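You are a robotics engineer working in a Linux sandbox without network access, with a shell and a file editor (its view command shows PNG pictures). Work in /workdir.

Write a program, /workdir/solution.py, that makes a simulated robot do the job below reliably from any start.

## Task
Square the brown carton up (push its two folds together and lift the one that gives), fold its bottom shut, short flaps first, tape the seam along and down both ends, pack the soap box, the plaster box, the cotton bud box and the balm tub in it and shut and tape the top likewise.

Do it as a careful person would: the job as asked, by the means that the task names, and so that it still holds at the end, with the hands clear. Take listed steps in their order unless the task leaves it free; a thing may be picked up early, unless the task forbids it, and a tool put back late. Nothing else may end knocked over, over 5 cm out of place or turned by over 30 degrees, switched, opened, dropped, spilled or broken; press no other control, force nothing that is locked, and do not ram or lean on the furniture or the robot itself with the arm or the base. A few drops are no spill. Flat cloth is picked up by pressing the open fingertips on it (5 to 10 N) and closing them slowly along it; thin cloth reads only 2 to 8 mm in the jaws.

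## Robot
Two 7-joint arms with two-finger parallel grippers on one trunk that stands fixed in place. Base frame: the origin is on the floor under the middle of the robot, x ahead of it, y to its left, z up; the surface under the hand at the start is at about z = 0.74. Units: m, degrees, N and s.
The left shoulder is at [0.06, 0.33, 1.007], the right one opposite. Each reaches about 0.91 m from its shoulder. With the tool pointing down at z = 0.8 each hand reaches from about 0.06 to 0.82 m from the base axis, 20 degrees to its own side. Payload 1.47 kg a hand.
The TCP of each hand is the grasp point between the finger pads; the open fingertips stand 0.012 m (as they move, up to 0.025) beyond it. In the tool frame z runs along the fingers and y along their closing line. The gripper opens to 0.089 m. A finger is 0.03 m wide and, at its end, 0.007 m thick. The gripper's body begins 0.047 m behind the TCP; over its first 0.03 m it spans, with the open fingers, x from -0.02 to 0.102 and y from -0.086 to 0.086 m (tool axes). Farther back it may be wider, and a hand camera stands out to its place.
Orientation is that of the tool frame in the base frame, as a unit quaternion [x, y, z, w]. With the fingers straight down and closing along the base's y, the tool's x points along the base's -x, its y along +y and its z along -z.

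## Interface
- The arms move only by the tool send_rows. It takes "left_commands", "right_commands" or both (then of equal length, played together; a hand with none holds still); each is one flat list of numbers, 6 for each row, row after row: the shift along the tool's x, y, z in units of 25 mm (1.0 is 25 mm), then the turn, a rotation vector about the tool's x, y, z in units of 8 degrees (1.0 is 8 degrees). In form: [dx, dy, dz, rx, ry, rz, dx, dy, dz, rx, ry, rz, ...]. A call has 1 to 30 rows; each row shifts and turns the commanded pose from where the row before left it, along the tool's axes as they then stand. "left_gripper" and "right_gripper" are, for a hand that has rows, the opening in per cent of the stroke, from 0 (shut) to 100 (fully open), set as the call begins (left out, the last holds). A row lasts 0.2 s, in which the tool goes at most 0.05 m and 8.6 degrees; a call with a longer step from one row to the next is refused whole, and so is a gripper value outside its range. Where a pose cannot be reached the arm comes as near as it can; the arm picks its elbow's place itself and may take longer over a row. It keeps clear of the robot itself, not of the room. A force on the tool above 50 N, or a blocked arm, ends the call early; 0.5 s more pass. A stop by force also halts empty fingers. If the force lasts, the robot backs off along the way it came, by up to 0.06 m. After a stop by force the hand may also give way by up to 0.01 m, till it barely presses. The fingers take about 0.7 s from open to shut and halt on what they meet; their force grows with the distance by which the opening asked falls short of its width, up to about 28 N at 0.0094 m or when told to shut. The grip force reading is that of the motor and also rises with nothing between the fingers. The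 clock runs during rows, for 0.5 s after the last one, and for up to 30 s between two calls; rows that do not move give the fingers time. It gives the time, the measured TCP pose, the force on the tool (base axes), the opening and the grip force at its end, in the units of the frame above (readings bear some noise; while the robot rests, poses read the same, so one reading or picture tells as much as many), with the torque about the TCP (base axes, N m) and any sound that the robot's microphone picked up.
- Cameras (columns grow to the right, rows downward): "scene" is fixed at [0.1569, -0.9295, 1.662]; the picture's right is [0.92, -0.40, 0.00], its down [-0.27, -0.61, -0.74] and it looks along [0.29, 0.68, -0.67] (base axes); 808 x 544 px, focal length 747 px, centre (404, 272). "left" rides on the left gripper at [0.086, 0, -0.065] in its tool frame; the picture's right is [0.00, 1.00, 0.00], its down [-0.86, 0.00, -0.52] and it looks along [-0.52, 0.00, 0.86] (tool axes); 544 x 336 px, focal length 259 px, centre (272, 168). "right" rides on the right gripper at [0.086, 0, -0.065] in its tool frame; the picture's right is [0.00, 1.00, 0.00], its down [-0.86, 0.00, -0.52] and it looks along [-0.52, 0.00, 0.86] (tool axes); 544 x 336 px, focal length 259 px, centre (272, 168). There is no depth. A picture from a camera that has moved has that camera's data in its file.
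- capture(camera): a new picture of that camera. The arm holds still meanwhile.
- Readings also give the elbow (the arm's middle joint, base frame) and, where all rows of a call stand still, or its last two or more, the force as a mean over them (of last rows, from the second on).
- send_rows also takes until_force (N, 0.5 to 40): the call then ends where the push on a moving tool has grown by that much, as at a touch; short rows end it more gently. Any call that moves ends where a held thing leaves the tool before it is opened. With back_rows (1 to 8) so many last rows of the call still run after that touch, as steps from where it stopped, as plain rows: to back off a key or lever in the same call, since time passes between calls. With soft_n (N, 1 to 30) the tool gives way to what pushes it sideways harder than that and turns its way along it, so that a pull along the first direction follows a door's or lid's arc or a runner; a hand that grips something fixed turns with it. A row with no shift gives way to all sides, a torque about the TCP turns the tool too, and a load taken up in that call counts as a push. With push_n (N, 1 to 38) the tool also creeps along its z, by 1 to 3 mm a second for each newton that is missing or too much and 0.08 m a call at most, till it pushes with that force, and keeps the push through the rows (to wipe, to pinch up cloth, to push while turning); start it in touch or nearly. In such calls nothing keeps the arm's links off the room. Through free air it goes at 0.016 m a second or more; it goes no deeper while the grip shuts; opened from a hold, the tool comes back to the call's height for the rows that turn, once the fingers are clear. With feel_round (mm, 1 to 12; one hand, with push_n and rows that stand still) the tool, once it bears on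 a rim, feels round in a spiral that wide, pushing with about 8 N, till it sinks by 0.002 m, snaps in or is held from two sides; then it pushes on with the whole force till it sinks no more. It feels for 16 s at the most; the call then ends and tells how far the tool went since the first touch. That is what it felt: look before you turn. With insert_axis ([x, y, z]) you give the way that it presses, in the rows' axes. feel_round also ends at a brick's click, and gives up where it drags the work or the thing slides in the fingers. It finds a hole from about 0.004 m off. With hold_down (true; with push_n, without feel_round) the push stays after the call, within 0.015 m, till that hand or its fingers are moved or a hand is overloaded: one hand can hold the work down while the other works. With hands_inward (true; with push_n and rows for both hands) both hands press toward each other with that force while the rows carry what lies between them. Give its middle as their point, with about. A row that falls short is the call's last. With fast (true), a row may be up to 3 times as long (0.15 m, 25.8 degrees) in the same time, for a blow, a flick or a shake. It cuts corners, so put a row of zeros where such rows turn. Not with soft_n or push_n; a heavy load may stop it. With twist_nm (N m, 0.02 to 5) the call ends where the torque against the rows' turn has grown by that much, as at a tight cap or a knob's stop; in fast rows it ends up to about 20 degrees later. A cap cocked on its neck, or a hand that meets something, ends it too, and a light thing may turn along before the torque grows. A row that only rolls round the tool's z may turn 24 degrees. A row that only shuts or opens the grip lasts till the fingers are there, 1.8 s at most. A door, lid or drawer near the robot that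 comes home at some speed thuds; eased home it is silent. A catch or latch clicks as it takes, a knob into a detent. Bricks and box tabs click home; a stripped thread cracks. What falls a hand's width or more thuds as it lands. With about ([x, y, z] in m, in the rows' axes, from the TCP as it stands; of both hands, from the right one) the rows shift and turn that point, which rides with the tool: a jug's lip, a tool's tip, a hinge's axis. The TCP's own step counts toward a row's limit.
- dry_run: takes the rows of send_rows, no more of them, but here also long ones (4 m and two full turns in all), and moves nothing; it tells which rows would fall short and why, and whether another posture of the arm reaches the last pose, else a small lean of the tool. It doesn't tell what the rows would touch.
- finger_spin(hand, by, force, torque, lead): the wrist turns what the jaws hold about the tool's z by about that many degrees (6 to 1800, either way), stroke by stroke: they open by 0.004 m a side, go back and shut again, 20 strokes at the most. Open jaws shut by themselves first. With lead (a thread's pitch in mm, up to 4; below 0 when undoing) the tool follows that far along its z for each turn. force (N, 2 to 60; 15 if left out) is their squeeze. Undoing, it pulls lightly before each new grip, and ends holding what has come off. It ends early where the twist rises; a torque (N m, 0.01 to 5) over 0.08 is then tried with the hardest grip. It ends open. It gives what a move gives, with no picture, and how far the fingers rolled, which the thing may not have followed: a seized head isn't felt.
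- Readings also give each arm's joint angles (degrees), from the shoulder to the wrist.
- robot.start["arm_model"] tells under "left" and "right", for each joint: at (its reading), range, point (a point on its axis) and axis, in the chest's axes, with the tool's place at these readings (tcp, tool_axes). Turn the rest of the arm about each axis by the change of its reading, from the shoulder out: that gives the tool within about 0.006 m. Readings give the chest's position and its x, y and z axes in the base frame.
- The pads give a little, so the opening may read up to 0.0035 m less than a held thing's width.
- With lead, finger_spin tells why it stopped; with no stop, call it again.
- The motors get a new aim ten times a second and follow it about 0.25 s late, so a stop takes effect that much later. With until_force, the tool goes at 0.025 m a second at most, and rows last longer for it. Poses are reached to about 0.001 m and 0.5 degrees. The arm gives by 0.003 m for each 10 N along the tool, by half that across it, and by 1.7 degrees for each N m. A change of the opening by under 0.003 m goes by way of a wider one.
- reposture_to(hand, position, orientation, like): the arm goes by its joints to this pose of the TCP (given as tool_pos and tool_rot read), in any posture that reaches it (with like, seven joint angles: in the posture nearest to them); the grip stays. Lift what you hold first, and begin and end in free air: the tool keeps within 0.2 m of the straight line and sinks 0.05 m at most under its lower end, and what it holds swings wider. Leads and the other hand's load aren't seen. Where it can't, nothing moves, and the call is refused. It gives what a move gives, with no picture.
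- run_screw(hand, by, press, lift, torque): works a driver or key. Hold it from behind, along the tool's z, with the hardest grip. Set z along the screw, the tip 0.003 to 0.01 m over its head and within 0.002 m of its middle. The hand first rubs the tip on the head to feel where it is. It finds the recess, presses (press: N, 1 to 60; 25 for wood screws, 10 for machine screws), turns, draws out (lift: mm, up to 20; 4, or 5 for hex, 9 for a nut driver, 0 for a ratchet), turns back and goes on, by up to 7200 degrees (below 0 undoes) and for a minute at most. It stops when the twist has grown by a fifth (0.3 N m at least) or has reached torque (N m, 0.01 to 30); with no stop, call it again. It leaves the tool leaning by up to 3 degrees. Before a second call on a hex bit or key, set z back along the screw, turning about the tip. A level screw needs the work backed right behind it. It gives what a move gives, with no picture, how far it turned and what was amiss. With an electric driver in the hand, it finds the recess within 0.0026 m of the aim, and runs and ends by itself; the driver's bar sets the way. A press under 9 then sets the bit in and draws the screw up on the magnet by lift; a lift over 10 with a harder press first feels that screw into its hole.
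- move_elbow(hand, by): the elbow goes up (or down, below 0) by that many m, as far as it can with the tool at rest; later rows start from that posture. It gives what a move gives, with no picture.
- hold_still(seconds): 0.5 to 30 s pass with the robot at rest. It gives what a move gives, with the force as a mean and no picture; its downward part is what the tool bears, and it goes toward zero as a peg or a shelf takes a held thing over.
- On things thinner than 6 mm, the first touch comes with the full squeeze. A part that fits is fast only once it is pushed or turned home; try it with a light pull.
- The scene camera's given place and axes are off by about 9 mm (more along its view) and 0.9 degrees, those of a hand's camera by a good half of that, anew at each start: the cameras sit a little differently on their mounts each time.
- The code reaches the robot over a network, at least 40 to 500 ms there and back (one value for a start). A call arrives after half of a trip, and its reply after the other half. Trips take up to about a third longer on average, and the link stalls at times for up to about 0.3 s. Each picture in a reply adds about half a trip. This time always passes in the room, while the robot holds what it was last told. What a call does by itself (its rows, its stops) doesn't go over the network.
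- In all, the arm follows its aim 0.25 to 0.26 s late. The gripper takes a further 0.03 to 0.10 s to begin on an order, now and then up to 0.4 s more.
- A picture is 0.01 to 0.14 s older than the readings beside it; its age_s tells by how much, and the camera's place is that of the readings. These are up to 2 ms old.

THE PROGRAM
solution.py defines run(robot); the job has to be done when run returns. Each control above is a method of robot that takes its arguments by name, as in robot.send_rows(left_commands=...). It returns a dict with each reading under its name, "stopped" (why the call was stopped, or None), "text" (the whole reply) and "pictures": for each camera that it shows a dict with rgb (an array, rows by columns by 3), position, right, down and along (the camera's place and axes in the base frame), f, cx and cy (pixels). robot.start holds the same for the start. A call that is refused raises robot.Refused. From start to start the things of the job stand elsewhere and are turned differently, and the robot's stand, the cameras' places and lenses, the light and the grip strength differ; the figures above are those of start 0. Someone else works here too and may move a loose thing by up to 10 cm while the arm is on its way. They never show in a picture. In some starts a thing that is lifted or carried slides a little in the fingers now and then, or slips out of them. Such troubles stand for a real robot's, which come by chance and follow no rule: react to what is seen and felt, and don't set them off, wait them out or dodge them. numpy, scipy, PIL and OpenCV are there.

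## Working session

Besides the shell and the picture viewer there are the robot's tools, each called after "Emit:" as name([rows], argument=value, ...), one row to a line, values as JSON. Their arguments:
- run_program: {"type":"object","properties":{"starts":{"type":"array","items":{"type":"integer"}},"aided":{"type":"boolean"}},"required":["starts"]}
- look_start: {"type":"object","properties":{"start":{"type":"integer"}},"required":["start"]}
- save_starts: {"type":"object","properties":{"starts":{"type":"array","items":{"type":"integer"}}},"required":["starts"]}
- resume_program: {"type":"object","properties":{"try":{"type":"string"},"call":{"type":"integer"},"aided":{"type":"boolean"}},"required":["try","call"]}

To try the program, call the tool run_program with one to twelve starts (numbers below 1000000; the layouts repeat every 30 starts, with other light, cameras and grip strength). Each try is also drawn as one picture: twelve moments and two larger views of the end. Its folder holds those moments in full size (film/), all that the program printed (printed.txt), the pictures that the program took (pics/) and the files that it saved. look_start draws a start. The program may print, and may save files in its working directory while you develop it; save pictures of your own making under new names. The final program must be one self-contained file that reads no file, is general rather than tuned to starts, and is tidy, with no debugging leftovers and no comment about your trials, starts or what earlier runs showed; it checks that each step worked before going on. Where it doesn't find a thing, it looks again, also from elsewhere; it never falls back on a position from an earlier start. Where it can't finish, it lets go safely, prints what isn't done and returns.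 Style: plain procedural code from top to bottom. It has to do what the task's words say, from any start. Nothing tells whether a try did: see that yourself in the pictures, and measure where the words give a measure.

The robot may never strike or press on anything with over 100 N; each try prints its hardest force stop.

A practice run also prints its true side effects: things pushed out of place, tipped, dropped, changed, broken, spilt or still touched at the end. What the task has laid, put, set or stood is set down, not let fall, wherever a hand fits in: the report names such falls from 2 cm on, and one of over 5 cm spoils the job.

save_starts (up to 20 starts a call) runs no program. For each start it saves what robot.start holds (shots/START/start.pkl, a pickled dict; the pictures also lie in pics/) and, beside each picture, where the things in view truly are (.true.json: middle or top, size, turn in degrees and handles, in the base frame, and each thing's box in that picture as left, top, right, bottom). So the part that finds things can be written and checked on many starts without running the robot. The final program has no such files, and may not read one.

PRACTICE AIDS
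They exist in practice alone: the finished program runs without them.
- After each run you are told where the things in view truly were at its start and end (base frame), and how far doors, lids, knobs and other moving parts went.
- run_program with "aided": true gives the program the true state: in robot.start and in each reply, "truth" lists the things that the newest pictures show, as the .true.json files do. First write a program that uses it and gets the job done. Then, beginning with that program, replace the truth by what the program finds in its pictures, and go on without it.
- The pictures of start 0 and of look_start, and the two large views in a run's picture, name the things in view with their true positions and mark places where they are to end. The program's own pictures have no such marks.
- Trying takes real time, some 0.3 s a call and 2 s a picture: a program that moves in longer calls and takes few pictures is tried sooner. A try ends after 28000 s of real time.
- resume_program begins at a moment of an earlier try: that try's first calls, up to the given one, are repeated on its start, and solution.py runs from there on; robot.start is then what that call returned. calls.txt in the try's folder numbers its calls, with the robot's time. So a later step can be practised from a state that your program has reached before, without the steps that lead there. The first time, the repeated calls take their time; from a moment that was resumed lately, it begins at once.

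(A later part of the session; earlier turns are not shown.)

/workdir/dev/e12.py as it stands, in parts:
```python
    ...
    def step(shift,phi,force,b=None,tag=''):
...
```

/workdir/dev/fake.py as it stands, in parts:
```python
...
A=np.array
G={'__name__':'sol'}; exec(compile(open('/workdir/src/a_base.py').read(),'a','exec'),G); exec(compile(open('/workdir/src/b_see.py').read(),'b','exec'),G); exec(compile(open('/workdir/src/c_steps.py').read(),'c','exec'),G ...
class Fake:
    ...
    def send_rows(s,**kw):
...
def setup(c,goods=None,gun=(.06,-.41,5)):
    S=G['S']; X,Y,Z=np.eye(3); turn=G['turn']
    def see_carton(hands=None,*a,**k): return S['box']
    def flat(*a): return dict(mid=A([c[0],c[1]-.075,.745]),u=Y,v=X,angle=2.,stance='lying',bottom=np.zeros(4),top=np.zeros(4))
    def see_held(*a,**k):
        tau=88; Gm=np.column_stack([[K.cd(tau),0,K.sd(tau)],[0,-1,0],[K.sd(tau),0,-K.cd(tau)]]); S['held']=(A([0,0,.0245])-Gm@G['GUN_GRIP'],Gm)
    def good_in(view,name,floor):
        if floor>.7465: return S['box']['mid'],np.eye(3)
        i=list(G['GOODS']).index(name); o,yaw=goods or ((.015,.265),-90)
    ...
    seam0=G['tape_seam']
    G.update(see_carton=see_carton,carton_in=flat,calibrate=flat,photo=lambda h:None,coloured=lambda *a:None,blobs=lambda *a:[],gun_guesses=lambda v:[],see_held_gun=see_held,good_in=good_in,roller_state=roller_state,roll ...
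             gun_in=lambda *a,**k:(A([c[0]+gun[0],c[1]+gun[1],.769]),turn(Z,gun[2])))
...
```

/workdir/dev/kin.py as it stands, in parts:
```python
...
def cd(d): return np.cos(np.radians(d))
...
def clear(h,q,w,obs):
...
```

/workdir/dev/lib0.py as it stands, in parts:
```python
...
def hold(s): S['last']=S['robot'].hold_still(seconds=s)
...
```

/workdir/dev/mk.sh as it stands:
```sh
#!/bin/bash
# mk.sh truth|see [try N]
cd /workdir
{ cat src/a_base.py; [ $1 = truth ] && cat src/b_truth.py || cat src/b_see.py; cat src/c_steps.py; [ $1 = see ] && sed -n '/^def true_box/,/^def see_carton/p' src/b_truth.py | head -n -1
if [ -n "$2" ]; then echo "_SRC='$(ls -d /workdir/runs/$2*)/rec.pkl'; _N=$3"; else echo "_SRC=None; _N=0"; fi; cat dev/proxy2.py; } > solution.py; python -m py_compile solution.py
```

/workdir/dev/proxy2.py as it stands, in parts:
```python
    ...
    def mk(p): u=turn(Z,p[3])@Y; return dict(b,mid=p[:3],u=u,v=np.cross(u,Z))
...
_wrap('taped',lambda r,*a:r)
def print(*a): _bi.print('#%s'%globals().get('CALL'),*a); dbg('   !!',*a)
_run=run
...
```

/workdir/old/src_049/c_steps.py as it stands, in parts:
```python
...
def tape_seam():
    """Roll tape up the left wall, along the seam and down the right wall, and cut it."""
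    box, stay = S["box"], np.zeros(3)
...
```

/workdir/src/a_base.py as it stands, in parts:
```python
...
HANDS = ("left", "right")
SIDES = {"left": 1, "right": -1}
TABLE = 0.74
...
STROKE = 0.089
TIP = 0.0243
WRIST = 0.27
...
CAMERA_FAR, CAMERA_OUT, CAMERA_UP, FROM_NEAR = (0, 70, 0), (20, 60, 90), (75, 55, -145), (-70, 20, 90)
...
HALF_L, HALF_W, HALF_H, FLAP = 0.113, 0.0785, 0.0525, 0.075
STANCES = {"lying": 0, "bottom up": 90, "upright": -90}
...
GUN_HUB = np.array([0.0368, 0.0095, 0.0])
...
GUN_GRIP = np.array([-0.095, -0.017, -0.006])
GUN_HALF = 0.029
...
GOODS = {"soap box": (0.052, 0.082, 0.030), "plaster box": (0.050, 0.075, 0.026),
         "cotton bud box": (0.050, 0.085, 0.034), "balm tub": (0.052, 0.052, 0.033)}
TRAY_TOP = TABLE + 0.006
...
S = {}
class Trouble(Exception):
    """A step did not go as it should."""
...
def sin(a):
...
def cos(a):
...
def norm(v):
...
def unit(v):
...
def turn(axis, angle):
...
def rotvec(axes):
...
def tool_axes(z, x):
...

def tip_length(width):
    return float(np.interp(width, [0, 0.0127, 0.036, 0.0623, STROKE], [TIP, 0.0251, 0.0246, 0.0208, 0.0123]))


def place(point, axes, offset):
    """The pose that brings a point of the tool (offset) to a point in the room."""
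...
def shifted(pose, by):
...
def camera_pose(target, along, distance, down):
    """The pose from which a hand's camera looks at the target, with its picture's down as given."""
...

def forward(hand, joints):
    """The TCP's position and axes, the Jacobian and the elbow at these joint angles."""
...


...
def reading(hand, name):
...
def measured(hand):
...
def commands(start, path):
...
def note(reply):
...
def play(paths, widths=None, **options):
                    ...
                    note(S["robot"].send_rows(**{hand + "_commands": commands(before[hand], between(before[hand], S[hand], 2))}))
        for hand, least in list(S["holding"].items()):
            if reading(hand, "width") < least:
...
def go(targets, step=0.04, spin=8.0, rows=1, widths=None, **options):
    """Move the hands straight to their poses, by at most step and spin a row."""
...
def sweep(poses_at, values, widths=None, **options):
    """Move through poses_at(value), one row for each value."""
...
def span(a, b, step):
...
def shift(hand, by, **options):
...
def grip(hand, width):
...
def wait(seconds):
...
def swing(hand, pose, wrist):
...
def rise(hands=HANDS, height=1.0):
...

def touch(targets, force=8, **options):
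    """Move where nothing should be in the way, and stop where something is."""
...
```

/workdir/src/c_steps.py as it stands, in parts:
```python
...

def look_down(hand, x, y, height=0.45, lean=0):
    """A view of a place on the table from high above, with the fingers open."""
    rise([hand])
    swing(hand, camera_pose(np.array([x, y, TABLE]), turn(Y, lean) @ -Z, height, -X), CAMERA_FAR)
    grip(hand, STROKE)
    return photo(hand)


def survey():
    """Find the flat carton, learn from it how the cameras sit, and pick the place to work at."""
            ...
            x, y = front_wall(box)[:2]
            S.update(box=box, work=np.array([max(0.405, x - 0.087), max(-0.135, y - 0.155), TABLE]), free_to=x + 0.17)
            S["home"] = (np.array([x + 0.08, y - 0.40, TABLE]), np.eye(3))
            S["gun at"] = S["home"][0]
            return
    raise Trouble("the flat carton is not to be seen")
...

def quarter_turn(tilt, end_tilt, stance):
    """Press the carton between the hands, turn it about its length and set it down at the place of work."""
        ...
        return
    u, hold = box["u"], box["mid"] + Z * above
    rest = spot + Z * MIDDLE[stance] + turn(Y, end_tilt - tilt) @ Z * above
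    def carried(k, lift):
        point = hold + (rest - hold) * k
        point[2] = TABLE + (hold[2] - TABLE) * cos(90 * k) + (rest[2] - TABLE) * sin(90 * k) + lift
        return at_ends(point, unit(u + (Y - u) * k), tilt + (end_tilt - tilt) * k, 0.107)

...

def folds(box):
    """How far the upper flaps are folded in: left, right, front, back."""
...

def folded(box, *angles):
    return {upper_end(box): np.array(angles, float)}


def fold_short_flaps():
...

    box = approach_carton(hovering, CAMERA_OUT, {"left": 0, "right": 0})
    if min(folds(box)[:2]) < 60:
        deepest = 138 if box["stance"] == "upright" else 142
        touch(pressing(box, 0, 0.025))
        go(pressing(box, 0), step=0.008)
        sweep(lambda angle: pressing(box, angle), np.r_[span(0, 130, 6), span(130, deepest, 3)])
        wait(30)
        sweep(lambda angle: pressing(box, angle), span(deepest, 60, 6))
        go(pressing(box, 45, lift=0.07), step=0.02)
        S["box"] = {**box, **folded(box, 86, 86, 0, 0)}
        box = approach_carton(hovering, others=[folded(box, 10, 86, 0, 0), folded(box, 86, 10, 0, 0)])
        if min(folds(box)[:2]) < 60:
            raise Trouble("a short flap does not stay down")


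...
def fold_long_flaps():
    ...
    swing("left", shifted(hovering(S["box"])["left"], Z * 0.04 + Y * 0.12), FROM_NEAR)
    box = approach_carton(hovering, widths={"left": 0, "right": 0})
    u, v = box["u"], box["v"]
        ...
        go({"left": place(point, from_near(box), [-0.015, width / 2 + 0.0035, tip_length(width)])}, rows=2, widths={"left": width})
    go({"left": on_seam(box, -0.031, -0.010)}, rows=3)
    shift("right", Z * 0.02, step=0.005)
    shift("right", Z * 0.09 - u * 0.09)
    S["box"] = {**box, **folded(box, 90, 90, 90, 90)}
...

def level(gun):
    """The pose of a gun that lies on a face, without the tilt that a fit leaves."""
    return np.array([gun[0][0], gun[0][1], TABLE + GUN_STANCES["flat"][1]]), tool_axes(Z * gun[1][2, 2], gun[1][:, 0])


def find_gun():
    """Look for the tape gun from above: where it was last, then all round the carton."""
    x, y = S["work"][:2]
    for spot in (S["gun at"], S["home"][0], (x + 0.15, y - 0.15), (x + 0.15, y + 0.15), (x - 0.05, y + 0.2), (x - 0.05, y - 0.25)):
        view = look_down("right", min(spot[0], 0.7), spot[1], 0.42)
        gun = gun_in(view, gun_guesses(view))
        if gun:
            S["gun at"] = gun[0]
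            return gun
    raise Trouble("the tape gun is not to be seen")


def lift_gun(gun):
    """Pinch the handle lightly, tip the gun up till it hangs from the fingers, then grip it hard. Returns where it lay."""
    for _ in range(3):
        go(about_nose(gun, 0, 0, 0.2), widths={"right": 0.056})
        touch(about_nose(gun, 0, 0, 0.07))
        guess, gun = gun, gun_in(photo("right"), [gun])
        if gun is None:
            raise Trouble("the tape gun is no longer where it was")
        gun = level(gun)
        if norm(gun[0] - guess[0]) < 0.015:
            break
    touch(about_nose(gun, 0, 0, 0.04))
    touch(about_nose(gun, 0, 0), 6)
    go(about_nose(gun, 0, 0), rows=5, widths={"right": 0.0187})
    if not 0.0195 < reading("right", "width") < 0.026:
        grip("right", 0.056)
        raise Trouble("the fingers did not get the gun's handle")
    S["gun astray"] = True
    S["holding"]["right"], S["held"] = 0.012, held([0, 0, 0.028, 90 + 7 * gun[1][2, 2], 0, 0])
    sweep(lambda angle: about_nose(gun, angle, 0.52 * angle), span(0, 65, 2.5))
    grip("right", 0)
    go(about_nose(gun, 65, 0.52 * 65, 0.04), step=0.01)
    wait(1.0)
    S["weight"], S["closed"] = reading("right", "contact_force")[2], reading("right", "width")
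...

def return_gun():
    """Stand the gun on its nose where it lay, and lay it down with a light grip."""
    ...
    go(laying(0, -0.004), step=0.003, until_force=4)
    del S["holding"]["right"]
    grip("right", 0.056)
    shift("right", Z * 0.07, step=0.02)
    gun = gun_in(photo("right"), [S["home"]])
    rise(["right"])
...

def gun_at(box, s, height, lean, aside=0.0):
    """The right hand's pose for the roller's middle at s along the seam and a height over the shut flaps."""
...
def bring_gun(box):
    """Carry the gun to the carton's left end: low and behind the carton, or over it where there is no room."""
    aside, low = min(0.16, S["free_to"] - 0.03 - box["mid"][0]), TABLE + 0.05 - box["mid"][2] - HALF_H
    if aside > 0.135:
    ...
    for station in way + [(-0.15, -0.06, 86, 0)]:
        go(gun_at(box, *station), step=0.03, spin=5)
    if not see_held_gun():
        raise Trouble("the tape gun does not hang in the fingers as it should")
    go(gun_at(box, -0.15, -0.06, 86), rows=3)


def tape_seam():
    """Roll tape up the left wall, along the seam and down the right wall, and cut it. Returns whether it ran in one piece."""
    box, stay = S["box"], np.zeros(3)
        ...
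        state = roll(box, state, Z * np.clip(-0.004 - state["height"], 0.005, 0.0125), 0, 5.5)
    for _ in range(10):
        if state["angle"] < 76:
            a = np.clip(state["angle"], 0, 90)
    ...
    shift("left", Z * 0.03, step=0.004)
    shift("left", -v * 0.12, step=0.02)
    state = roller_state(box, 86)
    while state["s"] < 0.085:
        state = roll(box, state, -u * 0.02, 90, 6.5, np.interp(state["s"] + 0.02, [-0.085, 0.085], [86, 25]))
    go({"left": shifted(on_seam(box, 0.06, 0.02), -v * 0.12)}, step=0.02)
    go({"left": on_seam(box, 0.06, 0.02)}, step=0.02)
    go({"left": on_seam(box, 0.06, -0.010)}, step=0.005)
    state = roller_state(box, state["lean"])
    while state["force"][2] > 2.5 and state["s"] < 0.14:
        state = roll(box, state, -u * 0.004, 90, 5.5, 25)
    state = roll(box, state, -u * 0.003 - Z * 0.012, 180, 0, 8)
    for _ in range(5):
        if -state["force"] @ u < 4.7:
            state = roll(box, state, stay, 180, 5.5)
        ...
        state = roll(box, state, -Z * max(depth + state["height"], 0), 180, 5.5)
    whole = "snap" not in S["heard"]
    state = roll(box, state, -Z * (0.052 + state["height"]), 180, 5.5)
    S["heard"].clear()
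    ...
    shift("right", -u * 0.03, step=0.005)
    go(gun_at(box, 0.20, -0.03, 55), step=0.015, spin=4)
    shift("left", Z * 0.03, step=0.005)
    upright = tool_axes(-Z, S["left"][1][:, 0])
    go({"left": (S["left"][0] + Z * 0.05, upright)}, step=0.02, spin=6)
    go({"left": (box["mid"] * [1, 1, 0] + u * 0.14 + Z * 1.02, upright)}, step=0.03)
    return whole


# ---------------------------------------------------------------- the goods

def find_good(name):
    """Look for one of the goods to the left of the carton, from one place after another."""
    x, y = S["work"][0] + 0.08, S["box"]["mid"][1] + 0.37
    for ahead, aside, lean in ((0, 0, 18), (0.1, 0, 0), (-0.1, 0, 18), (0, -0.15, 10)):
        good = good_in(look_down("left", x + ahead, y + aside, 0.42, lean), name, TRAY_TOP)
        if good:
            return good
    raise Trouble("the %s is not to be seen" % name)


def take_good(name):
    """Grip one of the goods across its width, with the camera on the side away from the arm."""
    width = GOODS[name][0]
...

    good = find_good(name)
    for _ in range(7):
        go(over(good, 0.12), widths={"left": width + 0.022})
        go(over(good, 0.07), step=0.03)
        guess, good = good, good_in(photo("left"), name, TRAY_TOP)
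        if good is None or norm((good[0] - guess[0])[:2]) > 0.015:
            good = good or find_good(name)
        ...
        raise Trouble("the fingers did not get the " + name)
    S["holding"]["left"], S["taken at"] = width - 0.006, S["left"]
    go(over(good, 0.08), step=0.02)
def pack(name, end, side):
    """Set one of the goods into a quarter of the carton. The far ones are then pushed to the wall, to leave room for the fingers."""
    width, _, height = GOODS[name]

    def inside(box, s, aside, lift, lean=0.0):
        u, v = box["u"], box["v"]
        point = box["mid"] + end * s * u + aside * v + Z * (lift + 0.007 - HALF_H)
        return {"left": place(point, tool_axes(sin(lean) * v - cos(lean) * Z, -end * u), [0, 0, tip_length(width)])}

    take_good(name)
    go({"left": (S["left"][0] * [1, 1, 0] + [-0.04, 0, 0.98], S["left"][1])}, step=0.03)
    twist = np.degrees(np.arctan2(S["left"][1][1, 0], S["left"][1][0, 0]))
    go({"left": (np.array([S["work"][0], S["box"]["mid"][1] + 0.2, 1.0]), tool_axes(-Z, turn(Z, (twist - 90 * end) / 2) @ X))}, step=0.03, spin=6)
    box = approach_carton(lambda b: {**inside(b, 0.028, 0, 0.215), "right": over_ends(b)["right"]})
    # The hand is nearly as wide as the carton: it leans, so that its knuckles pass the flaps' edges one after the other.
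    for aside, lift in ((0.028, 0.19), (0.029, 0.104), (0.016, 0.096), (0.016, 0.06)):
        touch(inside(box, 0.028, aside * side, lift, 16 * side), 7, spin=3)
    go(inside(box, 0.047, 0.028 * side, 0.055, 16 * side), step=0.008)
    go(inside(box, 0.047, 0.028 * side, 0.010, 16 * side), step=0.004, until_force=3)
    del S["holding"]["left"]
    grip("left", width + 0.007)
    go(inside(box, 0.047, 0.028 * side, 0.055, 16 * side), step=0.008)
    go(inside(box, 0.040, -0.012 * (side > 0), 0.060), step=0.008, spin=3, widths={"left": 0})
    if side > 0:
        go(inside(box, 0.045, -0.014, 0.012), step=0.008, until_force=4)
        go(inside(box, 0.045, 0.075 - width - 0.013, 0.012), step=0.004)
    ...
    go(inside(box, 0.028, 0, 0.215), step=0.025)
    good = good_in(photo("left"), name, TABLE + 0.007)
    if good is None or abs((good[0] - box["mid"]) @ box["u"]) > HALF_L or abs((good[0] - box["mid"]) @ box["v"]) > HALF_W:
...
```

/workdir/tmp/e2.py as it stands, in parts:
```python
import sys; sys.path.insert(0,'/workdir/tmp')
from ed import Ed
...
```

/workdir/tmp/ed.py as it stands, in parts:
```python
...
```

```bash
cd /workdir; cat > tmp/e3.py <<'E'
import sys; sys.path.insert(0,'/workdir/tmp')
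from ed import Ed
e=Ed('src/a_base.py')
e.sub('''def touch(targets, force=8, **options):''','''def advance(hand, pose, move=go, **options):
    """Move into a narrow place, and keep the way back out of it."""
    S["way out"][hand].append(S[hand])
    move({hand: pose}, **options)


def touch(targets, force=8, **options):''')
e.save()

e=Ed('src/c_steps.py')
e.block('def look_down(','def survey','''def look_down(hand, x, y, height=0.45, lean=0):
    """A view of a place on the table from high above, with the fingers open."""
    rise([hand])
    swing(hand, camera_pose(np.array([x, y, TABLE]), turn(Y, lean) @ -Z, height, -X), CAMERA_FAR)
    grip(hand, STROKE)
    return photo(hand)


''')
e.sub('''free_to=x + 0.17)
            S["home"] = (np.array([x + 0.08, y - 0.40, TABLE]), np.eye(3))
            S["gun at"] = S["home"][0]
''','''leaflet=np.array([x + 0.185, y - 0.05, TABLE]))
            S["home"] = (np.array([x + 0.08, y - 0.40, TABLE + GUN_HALF]), np.eye(3))
''')
e.block('def quarter_turn(','    u, hold = box','''def work_spot(stance):
    """Where the carton is to stand: within reach of both hands, and clear of the tape gun."""
    x, y = S["work"][:2]
    x, y = {"bottom up": (x, y), "lying": (x - 0.02, y + 0.04), "upright": (x, -0.085)}[stance]
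    return np.array([x, max(y, S["home"][0][1] + 0.235), TABLE])


def in_place(box):
    return box["stance"] == S["stance"] and norm((box["mid"] - work_spot(S["stance"]))[:2]) < 0.03 and box["u"] @ Y > cos(13)


def approach_work(*arguments, **options):
    box = approach_carton(*arguments, **options)
    if not in_place(box):
        raise Trouble("the carton has left the place of work")
    return box


def carry_carton(tilt, end_tilt, stance):
    """Press the carton between the hands, turn it about its length and set it down at the place of work."""
    spot, above = work_spot(stance), 0.03 if stance == "upright" else 0.0
    box = approach_carton(over_ends, CAMERA_UP, dict.fromkeys(HANDS, 0.052))
    S["stance"] = stance
    if box["stance"] == stance:
        if in_place(box):
            return
        tilt = end_tilt = 0
''')
e.sub('''        point[2] = TABLE + (hold[2] - TABLE) * cos(90 * k) + (rest[2] - TABLE) * sin(90 * k) + lift
''','''        point[2] += lift + (0.05 * sin(180 * k) if end_tilt != tilt else 0)
''') if False else None
e.sub('''        point[2] = TABLE + (hold[2] - TABLE) * cos(90 * k) + (rest[2] - TABLE) * sin(90 * k) + lift
''','''        swung = abs(end_tilt - tilt) * k
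        point[2] = TABLE + (hold[2] - TABLE) * cos(swung) + (rest[2] - TABLE) * sin(swung) + lift
''')
e.sub('''    box = approach_carton(hovering, CAMERA_OUT, {"left": 0, "right": 0})
    if min(folds(box)[:2]) < 60:
        deepest = 138 if box["stance"] == "upright" else 142
        touch(pressing(box, 0, 0.025))
        go(pressing(box, 0), step=0.008)
        sweep(lambda angle: pressing(box, angle), np.r_[span(0, 130, 6), span(130, deepest, 3)])
        wait(30)
        sweep(lambda angle: pressing(box, angle), span(deepest, 60, 6))
        go(pressing(box, 45, lift=0.07), step=0.02)
        S["box"] = {**box, **folded(box, 86, 86, 0, 0)}
        box = approach_carton(hovering, others=[folded(box, 10, 86, 0, 0), folded(box, 86, 10, 0, 0)])
        if min(folds(box)[:2]) < 60:
            raise Trouble("a short flap does not stay down")
''','''    box = approach_work(hovering, CAMERA_OUT, {"left": 0, "right": 0})
    deepest = 138 if box["stance"] == "upright" else 142
    touch(pressing(box, 0, 0.025))
    go(pressing(box, 0), step=0.008)
    sweep(lambda angle: pressing(box, angle), np.r_[span(0, 130, 6), span(130, deepest, 3)])
    wait(30)
    sweep(lambda angle: pressing(box, angle), span(deepest, 60, 6))
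    go(pressing(box, 45, lift=0.07), step=0.02)
    S["box"] = {**box, **folded(box, 86, 86, 0, 0)}
    box = approach_carton(hovering, others=[folded(box, *angles, 0, 0) for angles in ((10, 86), (86, 10), (10, 10))])
    if min(box[upper_end(box)][:2]) < 60:
        raise Trouble("a short flap does not stay down")
''')
e.block('def folds(box)','def folded','')
e.sub('''def folded(box, *angles):
''','''def folded(box, *angles):
    """The carton's upper flaps, folded in by these angles: left, right, front, back."""
''')
e.sub('box = approach_carton(hovering, widths={"left": 0, "right": 0})','box = approach_work(hovering, widths={"left": 0, "right": 0})')
e.sub('''    go({"left": on_seam(box, -0.031, -0.010)}, rows=3)
''','''    go({"left": on_seam(box, -0.031, -0.010)}, rows=3)
    S["way out"]["left"] = [on_seam(box, -0.031, 0.06)]
''')
e.block('def level(gun)','def return_gun','''def level(gun):
    """The pose of a gun that lies on a face, without the tilt that a fit leaves."""
    return np.array([gun[0][0], gun[0][1], TABLE + GUN_HALF]), tool_axes(Z * gun[1][2, 2], gun[1][:, 0])


def lift_gun(gun):
    """Pinch the handle lightly, tip the gun up till it hangs from the fingers, then grip it hard."""
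    for _ in range(3):
        go(about_nose(gun, 0, 0, 0.2), widths={"right": 0.056})
        touch(about_nose(gun, 0, 0, 0.07))
        guess, gun = gun, gun_in([photo("right")], [gun])
        if gun is None:
            raise Trouble("the tape gun is no longer where it was")
        gun = level(gun)
        if norm(gun[0] - guess[0]) < 0.015:
            break
    if not S["astray"]:
        S["home"] = gun
    touch(about_nose(gun, 0, 0, 0.04))
    touch(about_nose(gun, 0, 0), 6)
    go(about_nose(gun, 0, 0), rows=5, widths={"right": 0.0187})
    if not 0.0195 < reading("right", "width") < 0.026:
        grip("right", 0.056)
        raise Trouble("the fingers did not get the gun's handle")
    S["astray"], S["holding"]["right"], S["held"] = "tape gun", 0.012, held([0, 0, 0.028, 90 + 7 * gun[1][2, 2], 0, 0])
    sweep(lambda angle: about_nose(gun, angle, 0.52 * angle), span(0, 65, 2.5))
    grip("right", 0)
    go(about_nose(gun, 65, 0.52 * 65, 0.04), step=0.01)
    wait(1.0)
    S["weight"], S["closed"] = reading("right", "contact_force")[2], reading("right", "width")
    if not see_held_gun():
        raise Trouble("the tape gun does not hang in the fingers as it should")


def take_gun():
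    for ahead, aside in ((0, 0), (0.08, 0.08), (-0.08, -0.08)):
        view = look_down("right", min(S["home"][0][0] + ahead, 0.7), S["home"][0][1] + aside, 0.42)
        gun = gun_in([view], gun_guesses(view, [np.eye(3)]))
        if gun:
            return lift_gun(level(gun))
    raise Trouble("the tape gun is not to be seen")


''')
e.block('''    gun = gun_in(photo("right"), [S["home"]])''','def gun_at(','''    gun = gun_in([photo("right")], [S["home"]])
    rise(["right"])
    if gun is None or not at_home(gun):
        raise Trouble("the tape gun is not back in its place")
    S["astray"] = None


def at_home(gun):
    return norm(gun[0] - S["home"][0]) < 0.025 and norm(rotvec(gun[1] @ S["home"][1].T)) < np.radians(12)


''')
e.sub('min(0.16, S["free_to"] - 0.03 - box["mid"][0])','min(0.16, S["leaflet"][0] - 0.045 - box["mid"][0])')
e.sub('''        go(gun_at(box, *station), step=0.03, spin=5)
    if not see_held_gun():
        raise Trouble("the tape gun does not hang in the fingers as it should")
    go(gun_at(box, -0.15, -0.06, 86), rows=3)
''','''        advance("right", gun_at(box, *station)["right"], step=0.03, spin=5)
    if not see_held_gun():
        raise Trouble("the tape gun does not hang in the fingers as it should")
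    advance("right", gun_at(box, -0.15, -0.06, 86)["right"], rows=3)
''')
e.sub('''    for _ in range(10):
        if state["angle"] < 76:''','''    S["way out"]["right"].append(gun_at(box, -0.145, 0.01, 86)["right"])
    for _ in range(10):
        if state["angle"] < 76:''')
e.sub('''    shift("left", -v * 0.12, step=0.02)
    state = roller_state(box, 86)
    while state["s"] < 0.085:
''','''    shift("left", -v * 0.12, step=0.02)
    S["way out"]["left"] = [S["left"]]
    state = roller_state(box, 86)
    while state["s"] < 0.085:
        S["way out"]["right"] = [gun_at(box, 0.20, 0.04, 45)["right"], shifted(S["right"], Z * 0.05)]
''')
e.sub('''    go({"left": on_seam(box, 0.06, -0.010)}, step=0.005)
''','''    go({"left": on_seam(box, 0.06, -0.010)}, step=0.005)
    S["way out"] = {"left": [on_seam(box, 0.06, 0.03)], "right": [gun_at(box, 0.20, 0.0, 45)["right"], gun_at(box, 0.15, 0.03, 25)["right"]]}
''')
e.sub('''    state = roll(box, state, -u * 0.003 - Z * 0.012, 180, 0, 8)
''','''    state = roll(box, state, -u * 0.003 - Z * 0.012, 180, 0, 8)
    S["way out"]["right"] = [gun_at(box, 0.20, -0.03, 55)["right"], gun_at(box, 0.16, -0.03, 20)["right"]]
''')
e.sub('''    whole = "snap" not in S["heard"]
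    state = roll(box, state, -Z''','''    # A second strip closes any gap in the first, wherever it parts itself.
    S["rolled"] = "snap" not in S["heard"] or upper_end(box) in S["strips"]
    S["strips"].append(upper_end(box))
    state = roll(box, state, -Z''')
e.sub(' and cut it. Returns whether it ran in one piece."""',' and cut it."""')
e.block('''    go(gun_at(box, 0.20, -0.03, 55), step=0.015''','# ---------------------------------------------------------------- the goods','''    go(gun_at(box, 0.20, -0.03, 55), step=0.015, spin=4)
    shift("left", Z * 0.03, step=0.005)
    S["way out"] = {hand: [] for hand in HANDS}
    upright = tool_axes(-Z, S["left"][1][:, 0])
    go({"left": (S["left"][0] + Z * 0.05, upright)}, step=0.02, spin=6)
    go({"left": (box["mid"] * [1, 1, 0] + u * 0.14 + Z * 1.02, upright)}, step=0.03)


def shut_and_tape():
    if not S["rolled"]:
        fold_long_flaps()
        take_gun()
        bring_gun(S["box"])
        tape_seam()
        return_gun()
    box = approach_carton(over_ends, CAMERA_UP)
    rolled, S["rolled"] = S["rolled"], False
    if not rolled or not all(taped(view, box) for view in S["views"]):
        raise Trouble("the tape does not run in one piece from end wall to end wall")


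''')
e.sub('good_in(look_down("left", x + ahead, y + aside, 0.42, lean), name, TRAY_TOP)','good_in([look_down("left", x + ahead, y + aside, 0.42, lean)], name)')
e.sub('''    raise Trouble("the %s is not to be seen" % name)


def take_good''','''    S["astray"] = name
    raise Trouble("the %s is not to be seen" % name)


def handy(good):
    """Whether one of the goods lies flat, and far enough from the carton for the hand."""
    return good[1][2, 2] > cos(12) and good[0][2] < TABLE + 0.036 and (good[0] - S["box"]["mid"]) @ S["box"]["u"] > HALF_L + 0.085


def in_carton(good):
    at = good[0] - S["box"]["mid"]
    return abs(at @ S["box"]["u"]) < HALF_L and abs(at @ S["box"]["v"]) < HALF_W and at[2] < 0.02


def take_good''')
e.sub('''    for _ in range(7):
        go(over(good, 0.12)''','''    for _ in range(7):
        if not handy(good):
            S["astray"] = name
            raise Trouble("the %s does not lie ready to be gripped" % name)
        go(over(good, 0.12)''')
e.sub('good_in(photo("left"), name, TRAY_TOP)','good_in([photo("left")], name)')
e.sub('''    S["holding"]["left"], S["taken at"] = width - 0.006, S["left"]''','''    S["astray"], S["holding"]["left"], S["taken at"] = name, width - 0.006, S["left"]''')
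e.sub('''    take_good(name)
    go({"left": (S''','''    if name in S["packed"]:
        return
    take_good(name)
    go({"left": (S''')
e.sub('box = approach_carton(lambda b: {**inside(','box = approach_work(lambda b: {**inside(')
e.sub('''        touch(inside(box, 0.028, aside * side, lift, 16 * side), 7, spin=3)
    go(inside(box, 0.047, 0.028 * side, 0.055, 16 * side), step=0.008)
''','''        advance("left", inside(box, 0.028, aside * side, lift, 16 * side)["left"], touch, force=7, spin=3)
    advance("left", inside(box, 0.047, 0.028 * side, 0.055, 16 * side)["left"], step=0.008)
''')
e.sub('''0.060), step=0.008, spin=3, widths={"left": 0})
''','''0.060), step=0.008, spin=3, widths={"left": 0})
    S["way out"]["left"] = [inside(box, 0.028, 0, lift)["left"] for lift in (0.215, 0.06)]
''')
e.block('''    good = good_in(photo("left"), name, TABLE + 0.007)''',None,'''    S["way out"]["left"] = []
    good = good_in([photo("left")], name, TABLE + 0.007)
    if good is None or not in_carton(good):
        raise Trouble("the %s is not seen in the carton" % name)
    S["astray"] = None


''')
e.save()
open('src/d_mend.py','w').write('''# ---------------------------------------------------------------- putting things right

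def let_go():
    """Draw the hands back, put down what they hold, and lift them clear."""
    S.update({hand: measured(hand) for hand in HANDS})
    for hand in ("right", "left"):
        if not S["way out"][hand] and S[hand][0][2] < 1.0:
            shift(hand, 0.035 * (Z if hand in S["holding"] else -S[hand][1][:, 2]), step=0.01)
        while S["way out"][hand]:
            go({hand: S["way out"][hand].pop()}, step=0.012, spin=3)
    rise(["left"])
    if "left" in S["holding"]:
        go({"left": shifted(S["taken at"], Z * 0.22)}, step=0.03, spin=6)
        go({"left": shifted(S["taken at"], Z * 0.05)}, step=0.03)
        go({"left": S["taken at"]}, until_force=4)
        grip("left", S["holding"].pop("left") + 0.02)
    if "right" in S["holding"]:
        return_gun()
    rise(height=1.06)


def find_carton():
    """Look for the carton from above, in any stance and with its flaps at any fold that a broken-off step may leave."""
    box = S["box"]
    others = [{"angle": angle} for angle in (2.0, 35.0, 65.0, 90.0) if box["stance"] == "lying"]
    others += [{"stance": stance} for stance in STANCES if box["angle"] > 70]
    others += [folded(box, short, short, long, long) for short, long in ((0, 0), (85, 0), (85, 50), (90, 90))]
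    for ahead, reach in ((0, 0.09), (0.1, 0.18), (-0.08, 0.18)):
        views = [look_down(hand, box["mid"][0] + ahead, box["mid"][1] + 0.2 * SIDES[hand]) for hand in HANDS]
        found = carton_in(views, [nudge_box({**box, **other}, np.zeros(8)) for other in [{}] + others], 45, reach)
        if found:
            S["box"] = found
            return
    raise Trouble("the carton is not to be seen")


def find_stray(hand, name, near):
    """Look for a thing that may lie anyhow: from two sides, first where it was last and then all round the carton."""
    tilts = [turn(Y, pitch) @ turn(X, roll) for pitch, roll in product((0, 25, 50, -20), range(0, 360, 45))]
    x, y = S["box"]["mid"][:2]
    for spot in (near, (x + 0.1, y + 0.15), (x + 0.1, y - 0.15), (x, y + 0.3 * SIDES[hand]), (x - 0.08, y)):
        views = []
        for by in (np.array([0.05, -0.07, 0]), np.array([-0.05, 0.07, 0])):
            target = np.array([np.clip(spot[0], 0.35, 0.66), spot[1], TABLE + 0.03])
            eye = within_reach(hand, target + Z * 0.42, 0.55) + by
            swing(hand, camera_pose(target, target - eye, norm(target - eye), -X), CAMERA_FAR)
            views.append(photo(hand))
        for view, floor in product(views, (TABLE, S["box"]["mid"][2] + HALF_H)):
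            thing = good_in([view] + [v for v in views if v is not view], name, floor) if name in GOODS else gun_in(views, gun_guesses(view, tilts, floor))
            if thing:
                return thing
    raise Trouble("the %s is not to be seen" % name)


def shoulder(hand):
    return np.array([0.06, 0.33 * SIDES[hand], 1.007])


def within_reach(hand, point, reach):
    """The point, drawn toward the shoulder where it is farther off than the reach."""
    out = (point - shoulder(hand)) * [1, 1, 0]
    return point - unit(out) * max(0, norm(out) - reach)


def room(pose, width):
    """How far a hand that is this wide open stays from the table, the leaflet and the carton."""
    half = [(x, width / 2 + 0.003, z, 0.005) for x in (-0.011, 0.011) for z in (0.018, 0.0)]
    half += [(0, width / 2 + 0.015, -0.035, 0.014), (0, 0.04 + 0.38 * width, -0.055, 0.012), (0, 0.028, -0.07, 0.026), (0, 0.022, -0.105, 0.033)]
    balls = np.vstack([half, np.array(half) * [1, -1, 1, 1], [(0, 0, -0.15, 0.043), (-0.042, 0, -0.106, 0.022), (0.095, 0, -0.086, 0.025)]])
    at = pose[0] + balls[:, :3] @ pose[1].T
    leaflet = at - S["leaflet"]
    gaps = [at[:, 2] - TABLE, np.maximum(leaflet @ [-cos(36), 0, sin(36)], np.abs(leaflet[:, 1]) - 0.27)]
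    for part in carton_shape(S["box"]):
        edges = part[[4, 2, 1]] - part[0]
        gaps.append(np.linalg.norm(at - part[0] - np.clip((at - part[0]) @ edges.T / (edges ** 2).sum(1), 0, 1) @ edges, axis=1))
    return (np.min(gaps, 0) - balls[:, 3]).min()


def seize(hand, point, closings, width, depth, leans=lambda z: True):
    """Grip a stray thing along one of the closing lines, with the fingertips a depth past the point and the hand as upright as there is room for."""
    options, opening = [], width + 0.02
    for closing, sign, pitch, roll in product(closings, (1, -1), range(-45, 46, 15), range(-30, 31, 10)):
        base = tool_axes(sign * closing, -Z)[:, [1, 2, 0]]
        axes = base @ turn(Y, pitch) @ turn(X, roll)
        pose = place(point, axes, [0, 0, tip_length(width) - depth])
        if axes[0, 0] > -0.1 and axes[2, 2] < -0.6 and leans(axes[:, 2]) and 0.3 < norm(pose[0] - WRIST * axes[:, 2] - shoulder(hand)) < 0.68:
            spare = min(room(shifted(pose, -back * axes[:, 2]), opening) for back in (0, 0.03, 0.06, 0.1))
            options.append((2 * abs(roll) + abs(pitch) + 50 * axes[2, 2] - 8000 * min(spare, 0.008), spare, pose))
    _, spare, pose = min(options, key=lambda option: option[0], default=(0, -1, None))
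    if spare < -0.003:
        return False
    ready = shifted(pose, -0.1 * pose[1][:, 2])
    swing(hand, shifted(ready, Z * max(0, 1.04 - ready[0][2])), CAMERA_FAR)
    grip(hand, opening)
    advance(hand, ready, touch)
    advance(hand, pose, touch, force=6)
    grip(hand, 0)
    if abs(reading(hand, "width") - width) > 0.012:
        grip(hand, opening)
        raise Trouble("the fingers did not get the stray thing")
    S["way out"][hand] = []
    return True


def set_down(hand, spot, yaw, height):
    """Carry what the hand has seized over to a spot, turn it by yaw, and lower it till the fingertips are at about the height."""
    (start, axes), width = S[hand], reading(hand, "width")
    upright = tool_axes(axes[:, 1] * [1, 1, 0], axes[:, 2])[:, [1, 2, 0]]
    high = S["box"]["mid"][2] + HALF_H + 0.19 if np.ptp(np.sign([start[1] - S["box"]["mid"][1] - 0.1 * np.sign(spot[1] - S["box"]["mid"][1]), spot[1] - S["box"]["mid"][1]])) else 0.95
    heading = np.degrees(np.arctan2(axes[1, 0], axes[0, 0]))
    yaw = np.clip(heading + yaw, -110, 110) - heading
    end = place(np.array([spot[0], spot[1], TABLE + height]), turn(Z, yaw) @ upright, [0, 0, TIP])
    shift(hand, -0.03 * axes[:, 2], step=0.008)
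    for k in (0, 0.5, 1):
        point = (start + (end[0] - start) * k) * [1, 1, 0] + Z * high
        out = point - within_reach(hand, point, 0.55)
        lean = turn(np.cross(out + 1e-9, Z), min(200 * norm(out), 30))
        go({hand: (point, lean @ turn(Z, yaw * k) @ upright)}, step=0.02, spin=5)
    go({hand: shifted(end, Z * 0.13)}, step=0.02, spin=5)
    go({hand: end}, until_force=3)
    go({hand: end}, until_force=5, widths={hand: width - 0.003})
    grip(hand, width + 0.025)


def topple(hand, toward, height):
    """With the fingers open over a thing that stands on edge, push its top over."""
    grip(hand, STROKE)
    shift(hand, Z * (TABLE + 0.88 * height + 0.012 - S[hand][0][2]), step=0.008)
    closing = S[hand][1][:, 1]
    shift(hand, closing * np.sign(closing @ toward) * (0.04 + 0.5 * height), step=0.004)


def fetch_gun(near):
    """Bring a tape gun that fell back to its place, the right way up."""
    for _ in range(6):
        look_down("left", S["work"][0], 0.4)
        gun = find_stray("right", "tape gun", near)
        (x, _, z), home = gun[1].T, S["home"]
        if at_home(gun):
            return
        yaw = np.degrees(np.arctan2(np.cross(x, home[1][:, 0])[2], x @ home[1][:, 0]))
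        near, stand = home[0], home[0] + [-0.02, -0.03, 0]
        if z[2] < -0.97 and norm(gun[0] - stand) < 0.06 and abs(yaw) > 140:
            lift_gun(level(gun))
            return_gun()
        elif abs(z[2]) > 0.75:
            at = GUN_GRIP * [0, 1, 0] - 0.05 * X
            if not seize("right", gun[0] + gun[1] @ at, [gun[1][:, 1]], 0.021, 0.01, lambda along: along @ x > -0.2):
                break
            if z[2] > 0:
                set_down("right", home[0] + home[1] @ at, yaw, 0.018)
            else:
                set_down("right", stand - home[1] @ (at * [1, -1, 1]), yaw - 180 * np.sign(yaw), 0.018)
        else:
            if not seize("right", gun[0] + gun[1] @ GUN_HUB, [z], 0.056, -0.02, lambda along: along @ x < 0.5):
                break
            face = S["right"][1].T @ z
            set_down("right", stand, (yaw + 90) % 180 - 90, 0.07)
            topple("right", -S["right"][1] @ face, 0.109)
        shift("right", Z * 0.08, step=0.02)
        rise(height=1.06)
    raise Trouble("the tape gun cannot be brought back")


def fetch_good(name, near):
    """Lay one of the goods that fell flat on a free spot. One that fell into the carton and cannot be gripped there stays in it."""
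    width, length, height = GOODS[name]
    for _ in range(5):
        good = find_stray("left", name, near)
        if handy(good):
            return
        flat, tall = good[1][2, 2] > cos(45), np.abs(good[1][2]) @ GOODS[name]
        if name == "balm tub" and flat:
            closings = [good[1] @ turn(Z, yaw) @ X for yaw in range(0, 180, 30)]
        else:
            closings = [good[1][:, 0 if flat else 2]]
        others = [other[0] for other in (good_in(S["views"][:1], other) for other in GOODS if other != name) if other]
        spots = [S["box"]["mid"] + [x, y, 0] for x, y in product((0, 0.06, 0.12, 0.18), (0.25, 0.31, 0.37, 0.43, 0.49))]
        near = max(spots, key=lambda spot: min([0.14] + [norm((other - spot)[:2]) for other in others]))
        if not seize("left", good[0], closings, width if flat else height, 0.02 - tall / 2):
            if not in_carton(good):
                break
            S["packed"].append(name)
            return
        set_down("left", near, 0, 0.005)
        if not flat:
            topple("left", Y, tall)
        shift("left", Z * 0.08, step=0.02)
        rise(height=1.06)
    raise Trouble("the %s cannot be brought back" % name)


# ---------------------------------------------------------------- the job

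def attempt(step, *arguments):
    """Do a step. Where it goes wrong, put things in order and do it again. Returns whether it was done."""
    for tries in range(7):
        try:
            if tries:
                let_go()
            if tries and "box" in S:
                find_carton()
                if S["astray"] == "tape gun":
                    fetch_gun(S["lost at"])
                elif S["astray"]:
                    fetch_good(S["astray"], S["lost at"])
                S["astray"] = None
                if step is not carry_carton and S["stance"] != "lying" and not in_place(S["box"]):
                    if S["box"]["stance"] != S["stance"]:
                        raise Trouble("the carton has fallen over")
                    carry_carton(0, 0, S["stance"])
            step(*arguments)
            return True
        except (Trouble, S["robot"].Refused) as trouble:
            print("Trouble:", trouble)
            S["lost at"] = S["right" if S["astray"] == "tape gun" else "left"][0]
    return False


def run(robot):
    S.clear()
    S.update({"robot": robot, "now": robot.start, "heard": [], "white": {}, "holding": {}, "way out": {hand: [] for hand in HANDS},
              "astray": None, "stance": "lying", "rolled": False, "strips": [], "packed": []})
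    S.update({hand: measured(hand) for hand in HANDS})
    steps = [("find the carton", survey), ("square the carton", square_up),
             ("stand it bottom up", carry_carton, -10, 80, "bottom up"),
             ("fold the bottom's short flaps", fold_short_flaps), ("shut and tape the bottom", shut_and_tape),
             ("lay it on its side", carry_carton, 80, -10, "lying"), ("stand it upright", carry_carton, 80, -10, "upright"),
             *[("pack the " + name, pack, name, end, side) for name, end, side in zip(GOODS, (-1, -1, 1, 1), (1, -1, 1, -1))],
             ("fold the top's short flaps", fold_short_flaps), ("shut and tape the top", shut_and_tape)]
    while steps and attempt(*steps[0][1:]):
        steps.pop(0)
    if steps:
        print("Not done:", ", ".join(step[0] for step in steps))
        with suppress(Trouble, robot.Refused):
            let_go()
''')
e=Ed('dev/mk.sh').sub('cat src/c_steps.py;','cat src/c_steps.py src/d_mend.py;').sub('cat dev/proxy2.py;','echo "_DROP=${DROP:-None}"; cat dev/proxy2.py;').save()
e=Ed('dev/proxy2.py').sub('def print(*a)','''_play=play
def play(paths,widths=None,**o):
    if _DROP and globals().get('CALL',0)+1==_DROP[0]:
        h=_DROP[2] if len(_DROP)>2 else list(S['holding'])[0]; k=_DROP[1]; w=reading(h,'width')
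        _play({a:p[:k] for a,p in paths.items()})
        _play({a:(p[k:]+p[-1:]*3)[:3] for a,p in paths.items()},{h:w+.005}) if 0 else None
        try: note(S['robot'].send_rows(**{h+'_commands':commands(S[h],(paths[h][k:]+paths[h][-1:]*3)[:3]),h+'_gripper':float((w+.006)/.00089)}))
        finally: S[h]=measured(h)
        return _play({h:[S[h]]*5},{h:0})
    return _play(paths,widths,**o)
def print(*a)''').save()
E
python tmp/e3.py; bash dev/mk.sh see; grep -n "free_to\|gun at\|gun astray\|quarter_turn\|GUN_STANCES\|find_gun" src/*.py
```

```text
(no output)
```

```bash
cd /workdir; cat > tmp/e4.py <<'E'
import sys; sys.path.insert(0,'/workdir/tmp')
from ed import Ed
e=Ed('src/a_base.py')
e.sub('for hand, least in list(S["holding"].items()):','for hand, (least, _) in list(S["holding"].items()):')
e.sub('''def tip_length(''','''def closing_along(y, z):
    return tool_axes(y, z)[:, [1, 2, 0]]


def heading(axes):
    return float(np.degrees(np.arctan2(axes[1, 0], axes[0, 0])))


def tip_length(''')
e.sub('''def forward(hand''','''def shoulder(hand):
    return np.array([0.06, 0.33 * SIDES[hand], 1.007])


def forward(hand''')
e.sub('''def advance(''','''def release(hand, width):
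    del S["holding"][hand]
    grip(hand, width)


def advance(''')
e.save()
e=Ed('src/c_steps.py')
e.sub('S["holding"]["right"], S["held"] = "tape gun", 0.012, held','S["holding"]["right"], S["held"] = "tape gun", (0.012, None), held')
e.sub('''    del S["holding"]["right"]
    grip("right", 0.056)''','''    release("right", 0.056)''')
e.sub('''    del S["holding"]["left"]
    grip("left", width + 0.007)''','''    release("left", width + 0.007)
    S["packed"].add(name)''')
e.sub('S["holding"]["left"], S["taken at"] = name, width - 0.006, S["left"]','S["holding"]["left"] = name, (width - 0.006, S["left"])')
e.sub("twist = np.degrees(np.arctan2(S[\"left\"][1][1, 0], S[\"left\"][1][0, 0]))\n    go({\"left\": (np.array([S[\"work\"][0], S[\"box\"][\"mid\"][1] + 0.2, 1.0]), tool_axes(-Z, turn(Z, (twist - 90 * end) / 2) @ X))}",
 "halfway = turn(Z, (heading(S[\"left\"][1]) - 90 * end) / 2) @ X\n    go({\"left\": (np.array([S[\"work\"][0], S[\"box\"][\"mid\"][1] + 0.2, 1.0]), tool_axes(-Z, halfway))}")
e.block('def handy(','def in_carton','''def over_good(name, good, lift):
    """The left hand across the width of one of the goods, with the camera on the side away from the arm."""
    along = X if name == "balm tub" else good[1][:, 1]
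    along = along * np.sign(along @ (good[0] - shoulder("left")))
    point = np.array([good[0][0], good[0][1], TRAY_TOP + 0.009 + lift])
    return {"left": place(point, tool_axes(-Z, along), [0, 0, tip_length(GOODS[name][0])])}


def handy(name, good):
    """Whether one of the goods lies flat to the left of the carton, with room for the hand."""
    flat = good[1][2, 2] > cos(12) and good[0][2] < TABLE + 0.036
    return flat and good[0][1] > S["box"]["mid"][1] + HALF_L and room(over_good(name, good, 0)["left"], GOODS[name][0] + 0.022) > 0.004


''')
e.block('''    """Grip one of the goods across''','    good = find_good(name)\n    for','''    """Grip one of the goods and lift it."""
    width = GOODS[name][0]
''')
e.sub('over(good,','over_good(name, good,',True).sub('if not handy(good)','if not handy(name, good)')
e.save()
e=Ed('src/d_mend.py')
e.block('''    rise(["left"])
    if "left" in''','def find_carton','''    rise(["left"])
    for hand, (least, taken_at) in list(S["holding"].items()):
        if taken_at:
            go({hand: shifted(taken_at, Z * 0.22)}, step=0.03, spin=6)
            go({hand: shifted(taken_at, Z * 0.08)}, step=0.03)
            go({hand: taken_at}, until_force=4)
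            release(hand, least + 0.025)
        else:
            return_gun()
    rise(height=1.06)


''')
e.block('def find_stray','def room(','''def find_stray(hand, name, near):
    """Look for a thing that may lie anyhow: from two sides, first where it was lost and then all round the carton."""
    tilts = [turn(Y, pitch) @ turn(X, roll) for pitch, roll in product((0, 25, 50, -20), range(0, 360, 45))]
    (x, y, z), other = S["box"]["mid"], HANDS[hand == "left"]
    swing(other, (np.array([0.35, 0.42 * SIDES[other], 1.06]), tool_axes(-Z, X)), CAMERA_FAR)
    for spot in (near, (x + 0.1, y + 0.15), (x + 0.1, y - 0.15), (x, y + 0.3 * SIDES[hand]), (x - 0.08, y)):
        views = S["views"] = []
        for aside in (1, -1):
            target = np.array([np.clip(spot[0], 0.35, 0.68), spot[1], TABLE + 0.03])
            out = (target - shoulder(hand)) * [1, 1, 0]
            eye = target - unit(out) * max(0, norm(out) - 0.58) + [0.05 * aside, 0.07 * aside, 0.43]
            swing(hand, camera_pose(target, target - eye, norm(target - eye), -X), CAMERA_FAR)
            views.append(photo(hand))
        if name in GOODS:
            thing = good_in(views, name) or good_in(views[::-1], name)
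        else:
            thing = gun_in(views, [guess for view, floor in product(views, (TABLE, z + HALF_H)) for guess in gun_guesses(view, tilts, floor)])
        if thing:
            return thing
    raise Trouble("the %s is not to be seen" % name)


''')
e.sub('''        base = tool_axes(sign * closing, -Z)[:, [1, 2, 0]]
        axes = base @ turn(Y, pitch) @ turn(X, roll)
''','''        axes = closing_along(sign * closing, -Z) @ turn(Y, pitch) @ turn(X, roll)
''')
e.sub('''    S["way out"][hand] = []
    return True
''','''    S["holding"][hand], S["way out"][hand] = (width - 0.012, pose), []
    go({hand: ready}, step=0.008)
    return True
''')
e.block('def set_down','def topple','''def set_down(hand, spot, end_heading, height):
    """Carry what the hand has seized to a spot, over the carton if need be, and lower it till the fingertips are at about the height."""
    (start, axes), width, mid = S[hand], reading(hand, "width"), S["box"]["mid"]
    crossing = (start - mid)[1] * np.sign((spot - mid)[1]) < HALF_L + 0.08
    high = np.vstack(carton_shape(S["box"]))[:, 2].max() + 0.17 if crossing else 0.96
    axes = closing_along(axes[:, 1] * [1, 1, 0], axes[:, 2])
    yaw = np.clip(end_heading, -110, 110) - heading(axes)
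    end = place(np.array([spot[0], spot[1], TABLE + height]), turn(Z, yaw) @ axes, [0, 0, TIP])
    for k in (0, 0.5, 1):
        point = (start + (end[0] - start) * k) * [1, 1, 0] + Z * high
        outward = tool_axes(cos(22) * -Z + sin(22) * unit((point - shoulder(hand)) * [1, 1, 0]), turn(Z, yaw * k) @ axes[:, 0])
        go({hand: (point, outward)}, step=0.02, spin=5)
    go({hand: shifted(end, Z * 0.13)}, step=0.02, spin=5)
    go({hand: end}, until_force=3)
    go({hand: end}, until_force=5, widths={hand: width - 0.003})
    release(hand, width + 0.025)


''')
e.block('def fetch_gun','def fetch_good','''def fetch_gun(near):
    """Bring a tape gun that fell back to its place, the right way up. It is turned over at a free spot beside that place."""
    home, neck = S["home"], np.array([-0.05, GUN_GRIP[1], 0])
    free = np.array([S["leaflet"][0] - 0.155, home[0][1] - 0.03, TABLE + GUN_HALF])
    for _ in range(6):
        gun = find_stray("right", "tape gun", near)
        if at_home(gun):
            return
        (nose, across, face), near = gun[1].T, free
        if face[2] < -0.97 and norm(gun[0] - free) < 0.05 and nose[0] < -cos(30):
            lift_gun(level(gun))
            return_gun()
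            continue
        if abs(face[2]) > 0.75:
            if not seize("right", gun[0] + gun[1] @ neck, [across], 0.021, 0.01, lambda fingers: fingers @ nose > -0.2):
                break
            goal = home if face[2] > 0 else (free, turn(Y, 180))
            yaw = (heading(goal[1]) - heading(gun[1]) + 180) % 360 - 180
            set_down("right", goal[0] + goal[1] @ neck, heading(S["right"][1]) + yaw, 0.018)
        else:
            if not seize("right", gun[0] + gun[1] @ GUN_HUB, [face], 2 * GUN_HALF, -0.02, lambda fingers: fingers @ nose < 0.5):
                break
            toward = Y * np.sign(face @ S["right"][1][:, 1])
            set_down("right", free - 0.04 * toward, 0, 0.07)
            topple("right", toward, 0.109)
        shift("right", Z * 0.08, step=0.02)
        rise(height=1.06)
    raise Trouble("the tape gun cannot be brought back")


''')
e.sub('''    closing = S[hand][1][:, 1]
    shift(hand, closing * np.sign(closing @ toward) * (0.04 + 0.5 * height), step=0.004)''','''    shift(hand, toward * (0.04 + 0.5 * height), step=0.004)''')
e.sub('''    width, length, height = GOODS[name]
    for _ in range(5):
        good = find_stray("left", name, near)
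        if handy(good):
            return
''','''    width, _, height = GOODS[name]
    for _ in range(5):
        good = find_stray("left", name, near)
        if name in S["packed"] and in_carton(good):
            return
        S["packed"].discard(name)
        if handy(name, good):
            return
''')
e.sub('S["packed"].append(name)','S["packed"].add(name)').sub('"packed": []','"packed": set()')
e.sub('good[1][2, 2] > cos(45)','abs(good[1][2, 2]) > cos(45)')
e.save()
E
python tmp/e4.py; bash dev/mk.sh see; python - <<'E'
import re
s=open('/workdir/dev/fake.py').read()
s=s.replace("exec(compile(open('/workdir/src/c_steps.py').read(),'c','exec'),G)","exec(compile(open('/workdir/src/c_steps.py').read()+open('/workdir/src/d_mend.py').read(),'c','exec'),G)")
s=s.replace("def good_in(view,name,floor):","def good_in(view,name,floor=.746):").replace("if floor>.7465: return S['box']['mid'],np.eye(3)","if floor>.7465: return S['box']['mid']-.03*Z,np.eye(3)")
s=s.replace("gun_guesses=lambda v:[]","gun_guesses=lambda *a:[],taped=lambda *a:True").replace("-K.cd(tau)]]); S['held']=(A([0,0,.0245])-Gm@G['GUN_GRIP'],Gm)","-K.cd(tau)]]); S['held']=(A([0,0,.0245])-Gm@G['GUN_GRIP'],Gm); return True").replace("tau=88","tau=99")
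s=s.replace("def see_carton(hands=None,*a,**k): return S['box']","def see_carton(hands=None,*a,**k): S['views']=[0]; return S['box']")
open('/workdir/dev/fake.py','w').write(s)
E
for c in "0.371 0.045" "0.47 -0.055" "0.571 0.0"; do python dev/fake.py $c 15; done
```

```text
(0.371, 0.045) time 840 calls 402
   fold_long_flaps:247 bo arms=14
   bring_gun:397 bo rshelf=-1
   pack:558 up lJ7=1
   pack:559 up lJ7=1
   pack:560 up lJ7=-2
   pack:561 up lJ7=-2
   pack:563 up lJ7=-1
   fold_long_flaps:247 up arms=14
   tape_seam:451 up rsing=41
(0.47, -0.055) time 835 calls 401
   fold_long_flaps:247 bo arms=14
   pack:558 up lJ7=4
   pack:559 up lJ7=4
   pack:560 up lJ7=1
   pack:561 up lJ7=1
   pack:563 up lJ7=2
   fold_long_flaps:247 up arms=14
(0.571, 0.0) time 835 calls 401
   fold_long_flaps:247 bo arms=14
   fold_long_flaps:247 up arms=14
   tape_seam:458 up lsing=39
```

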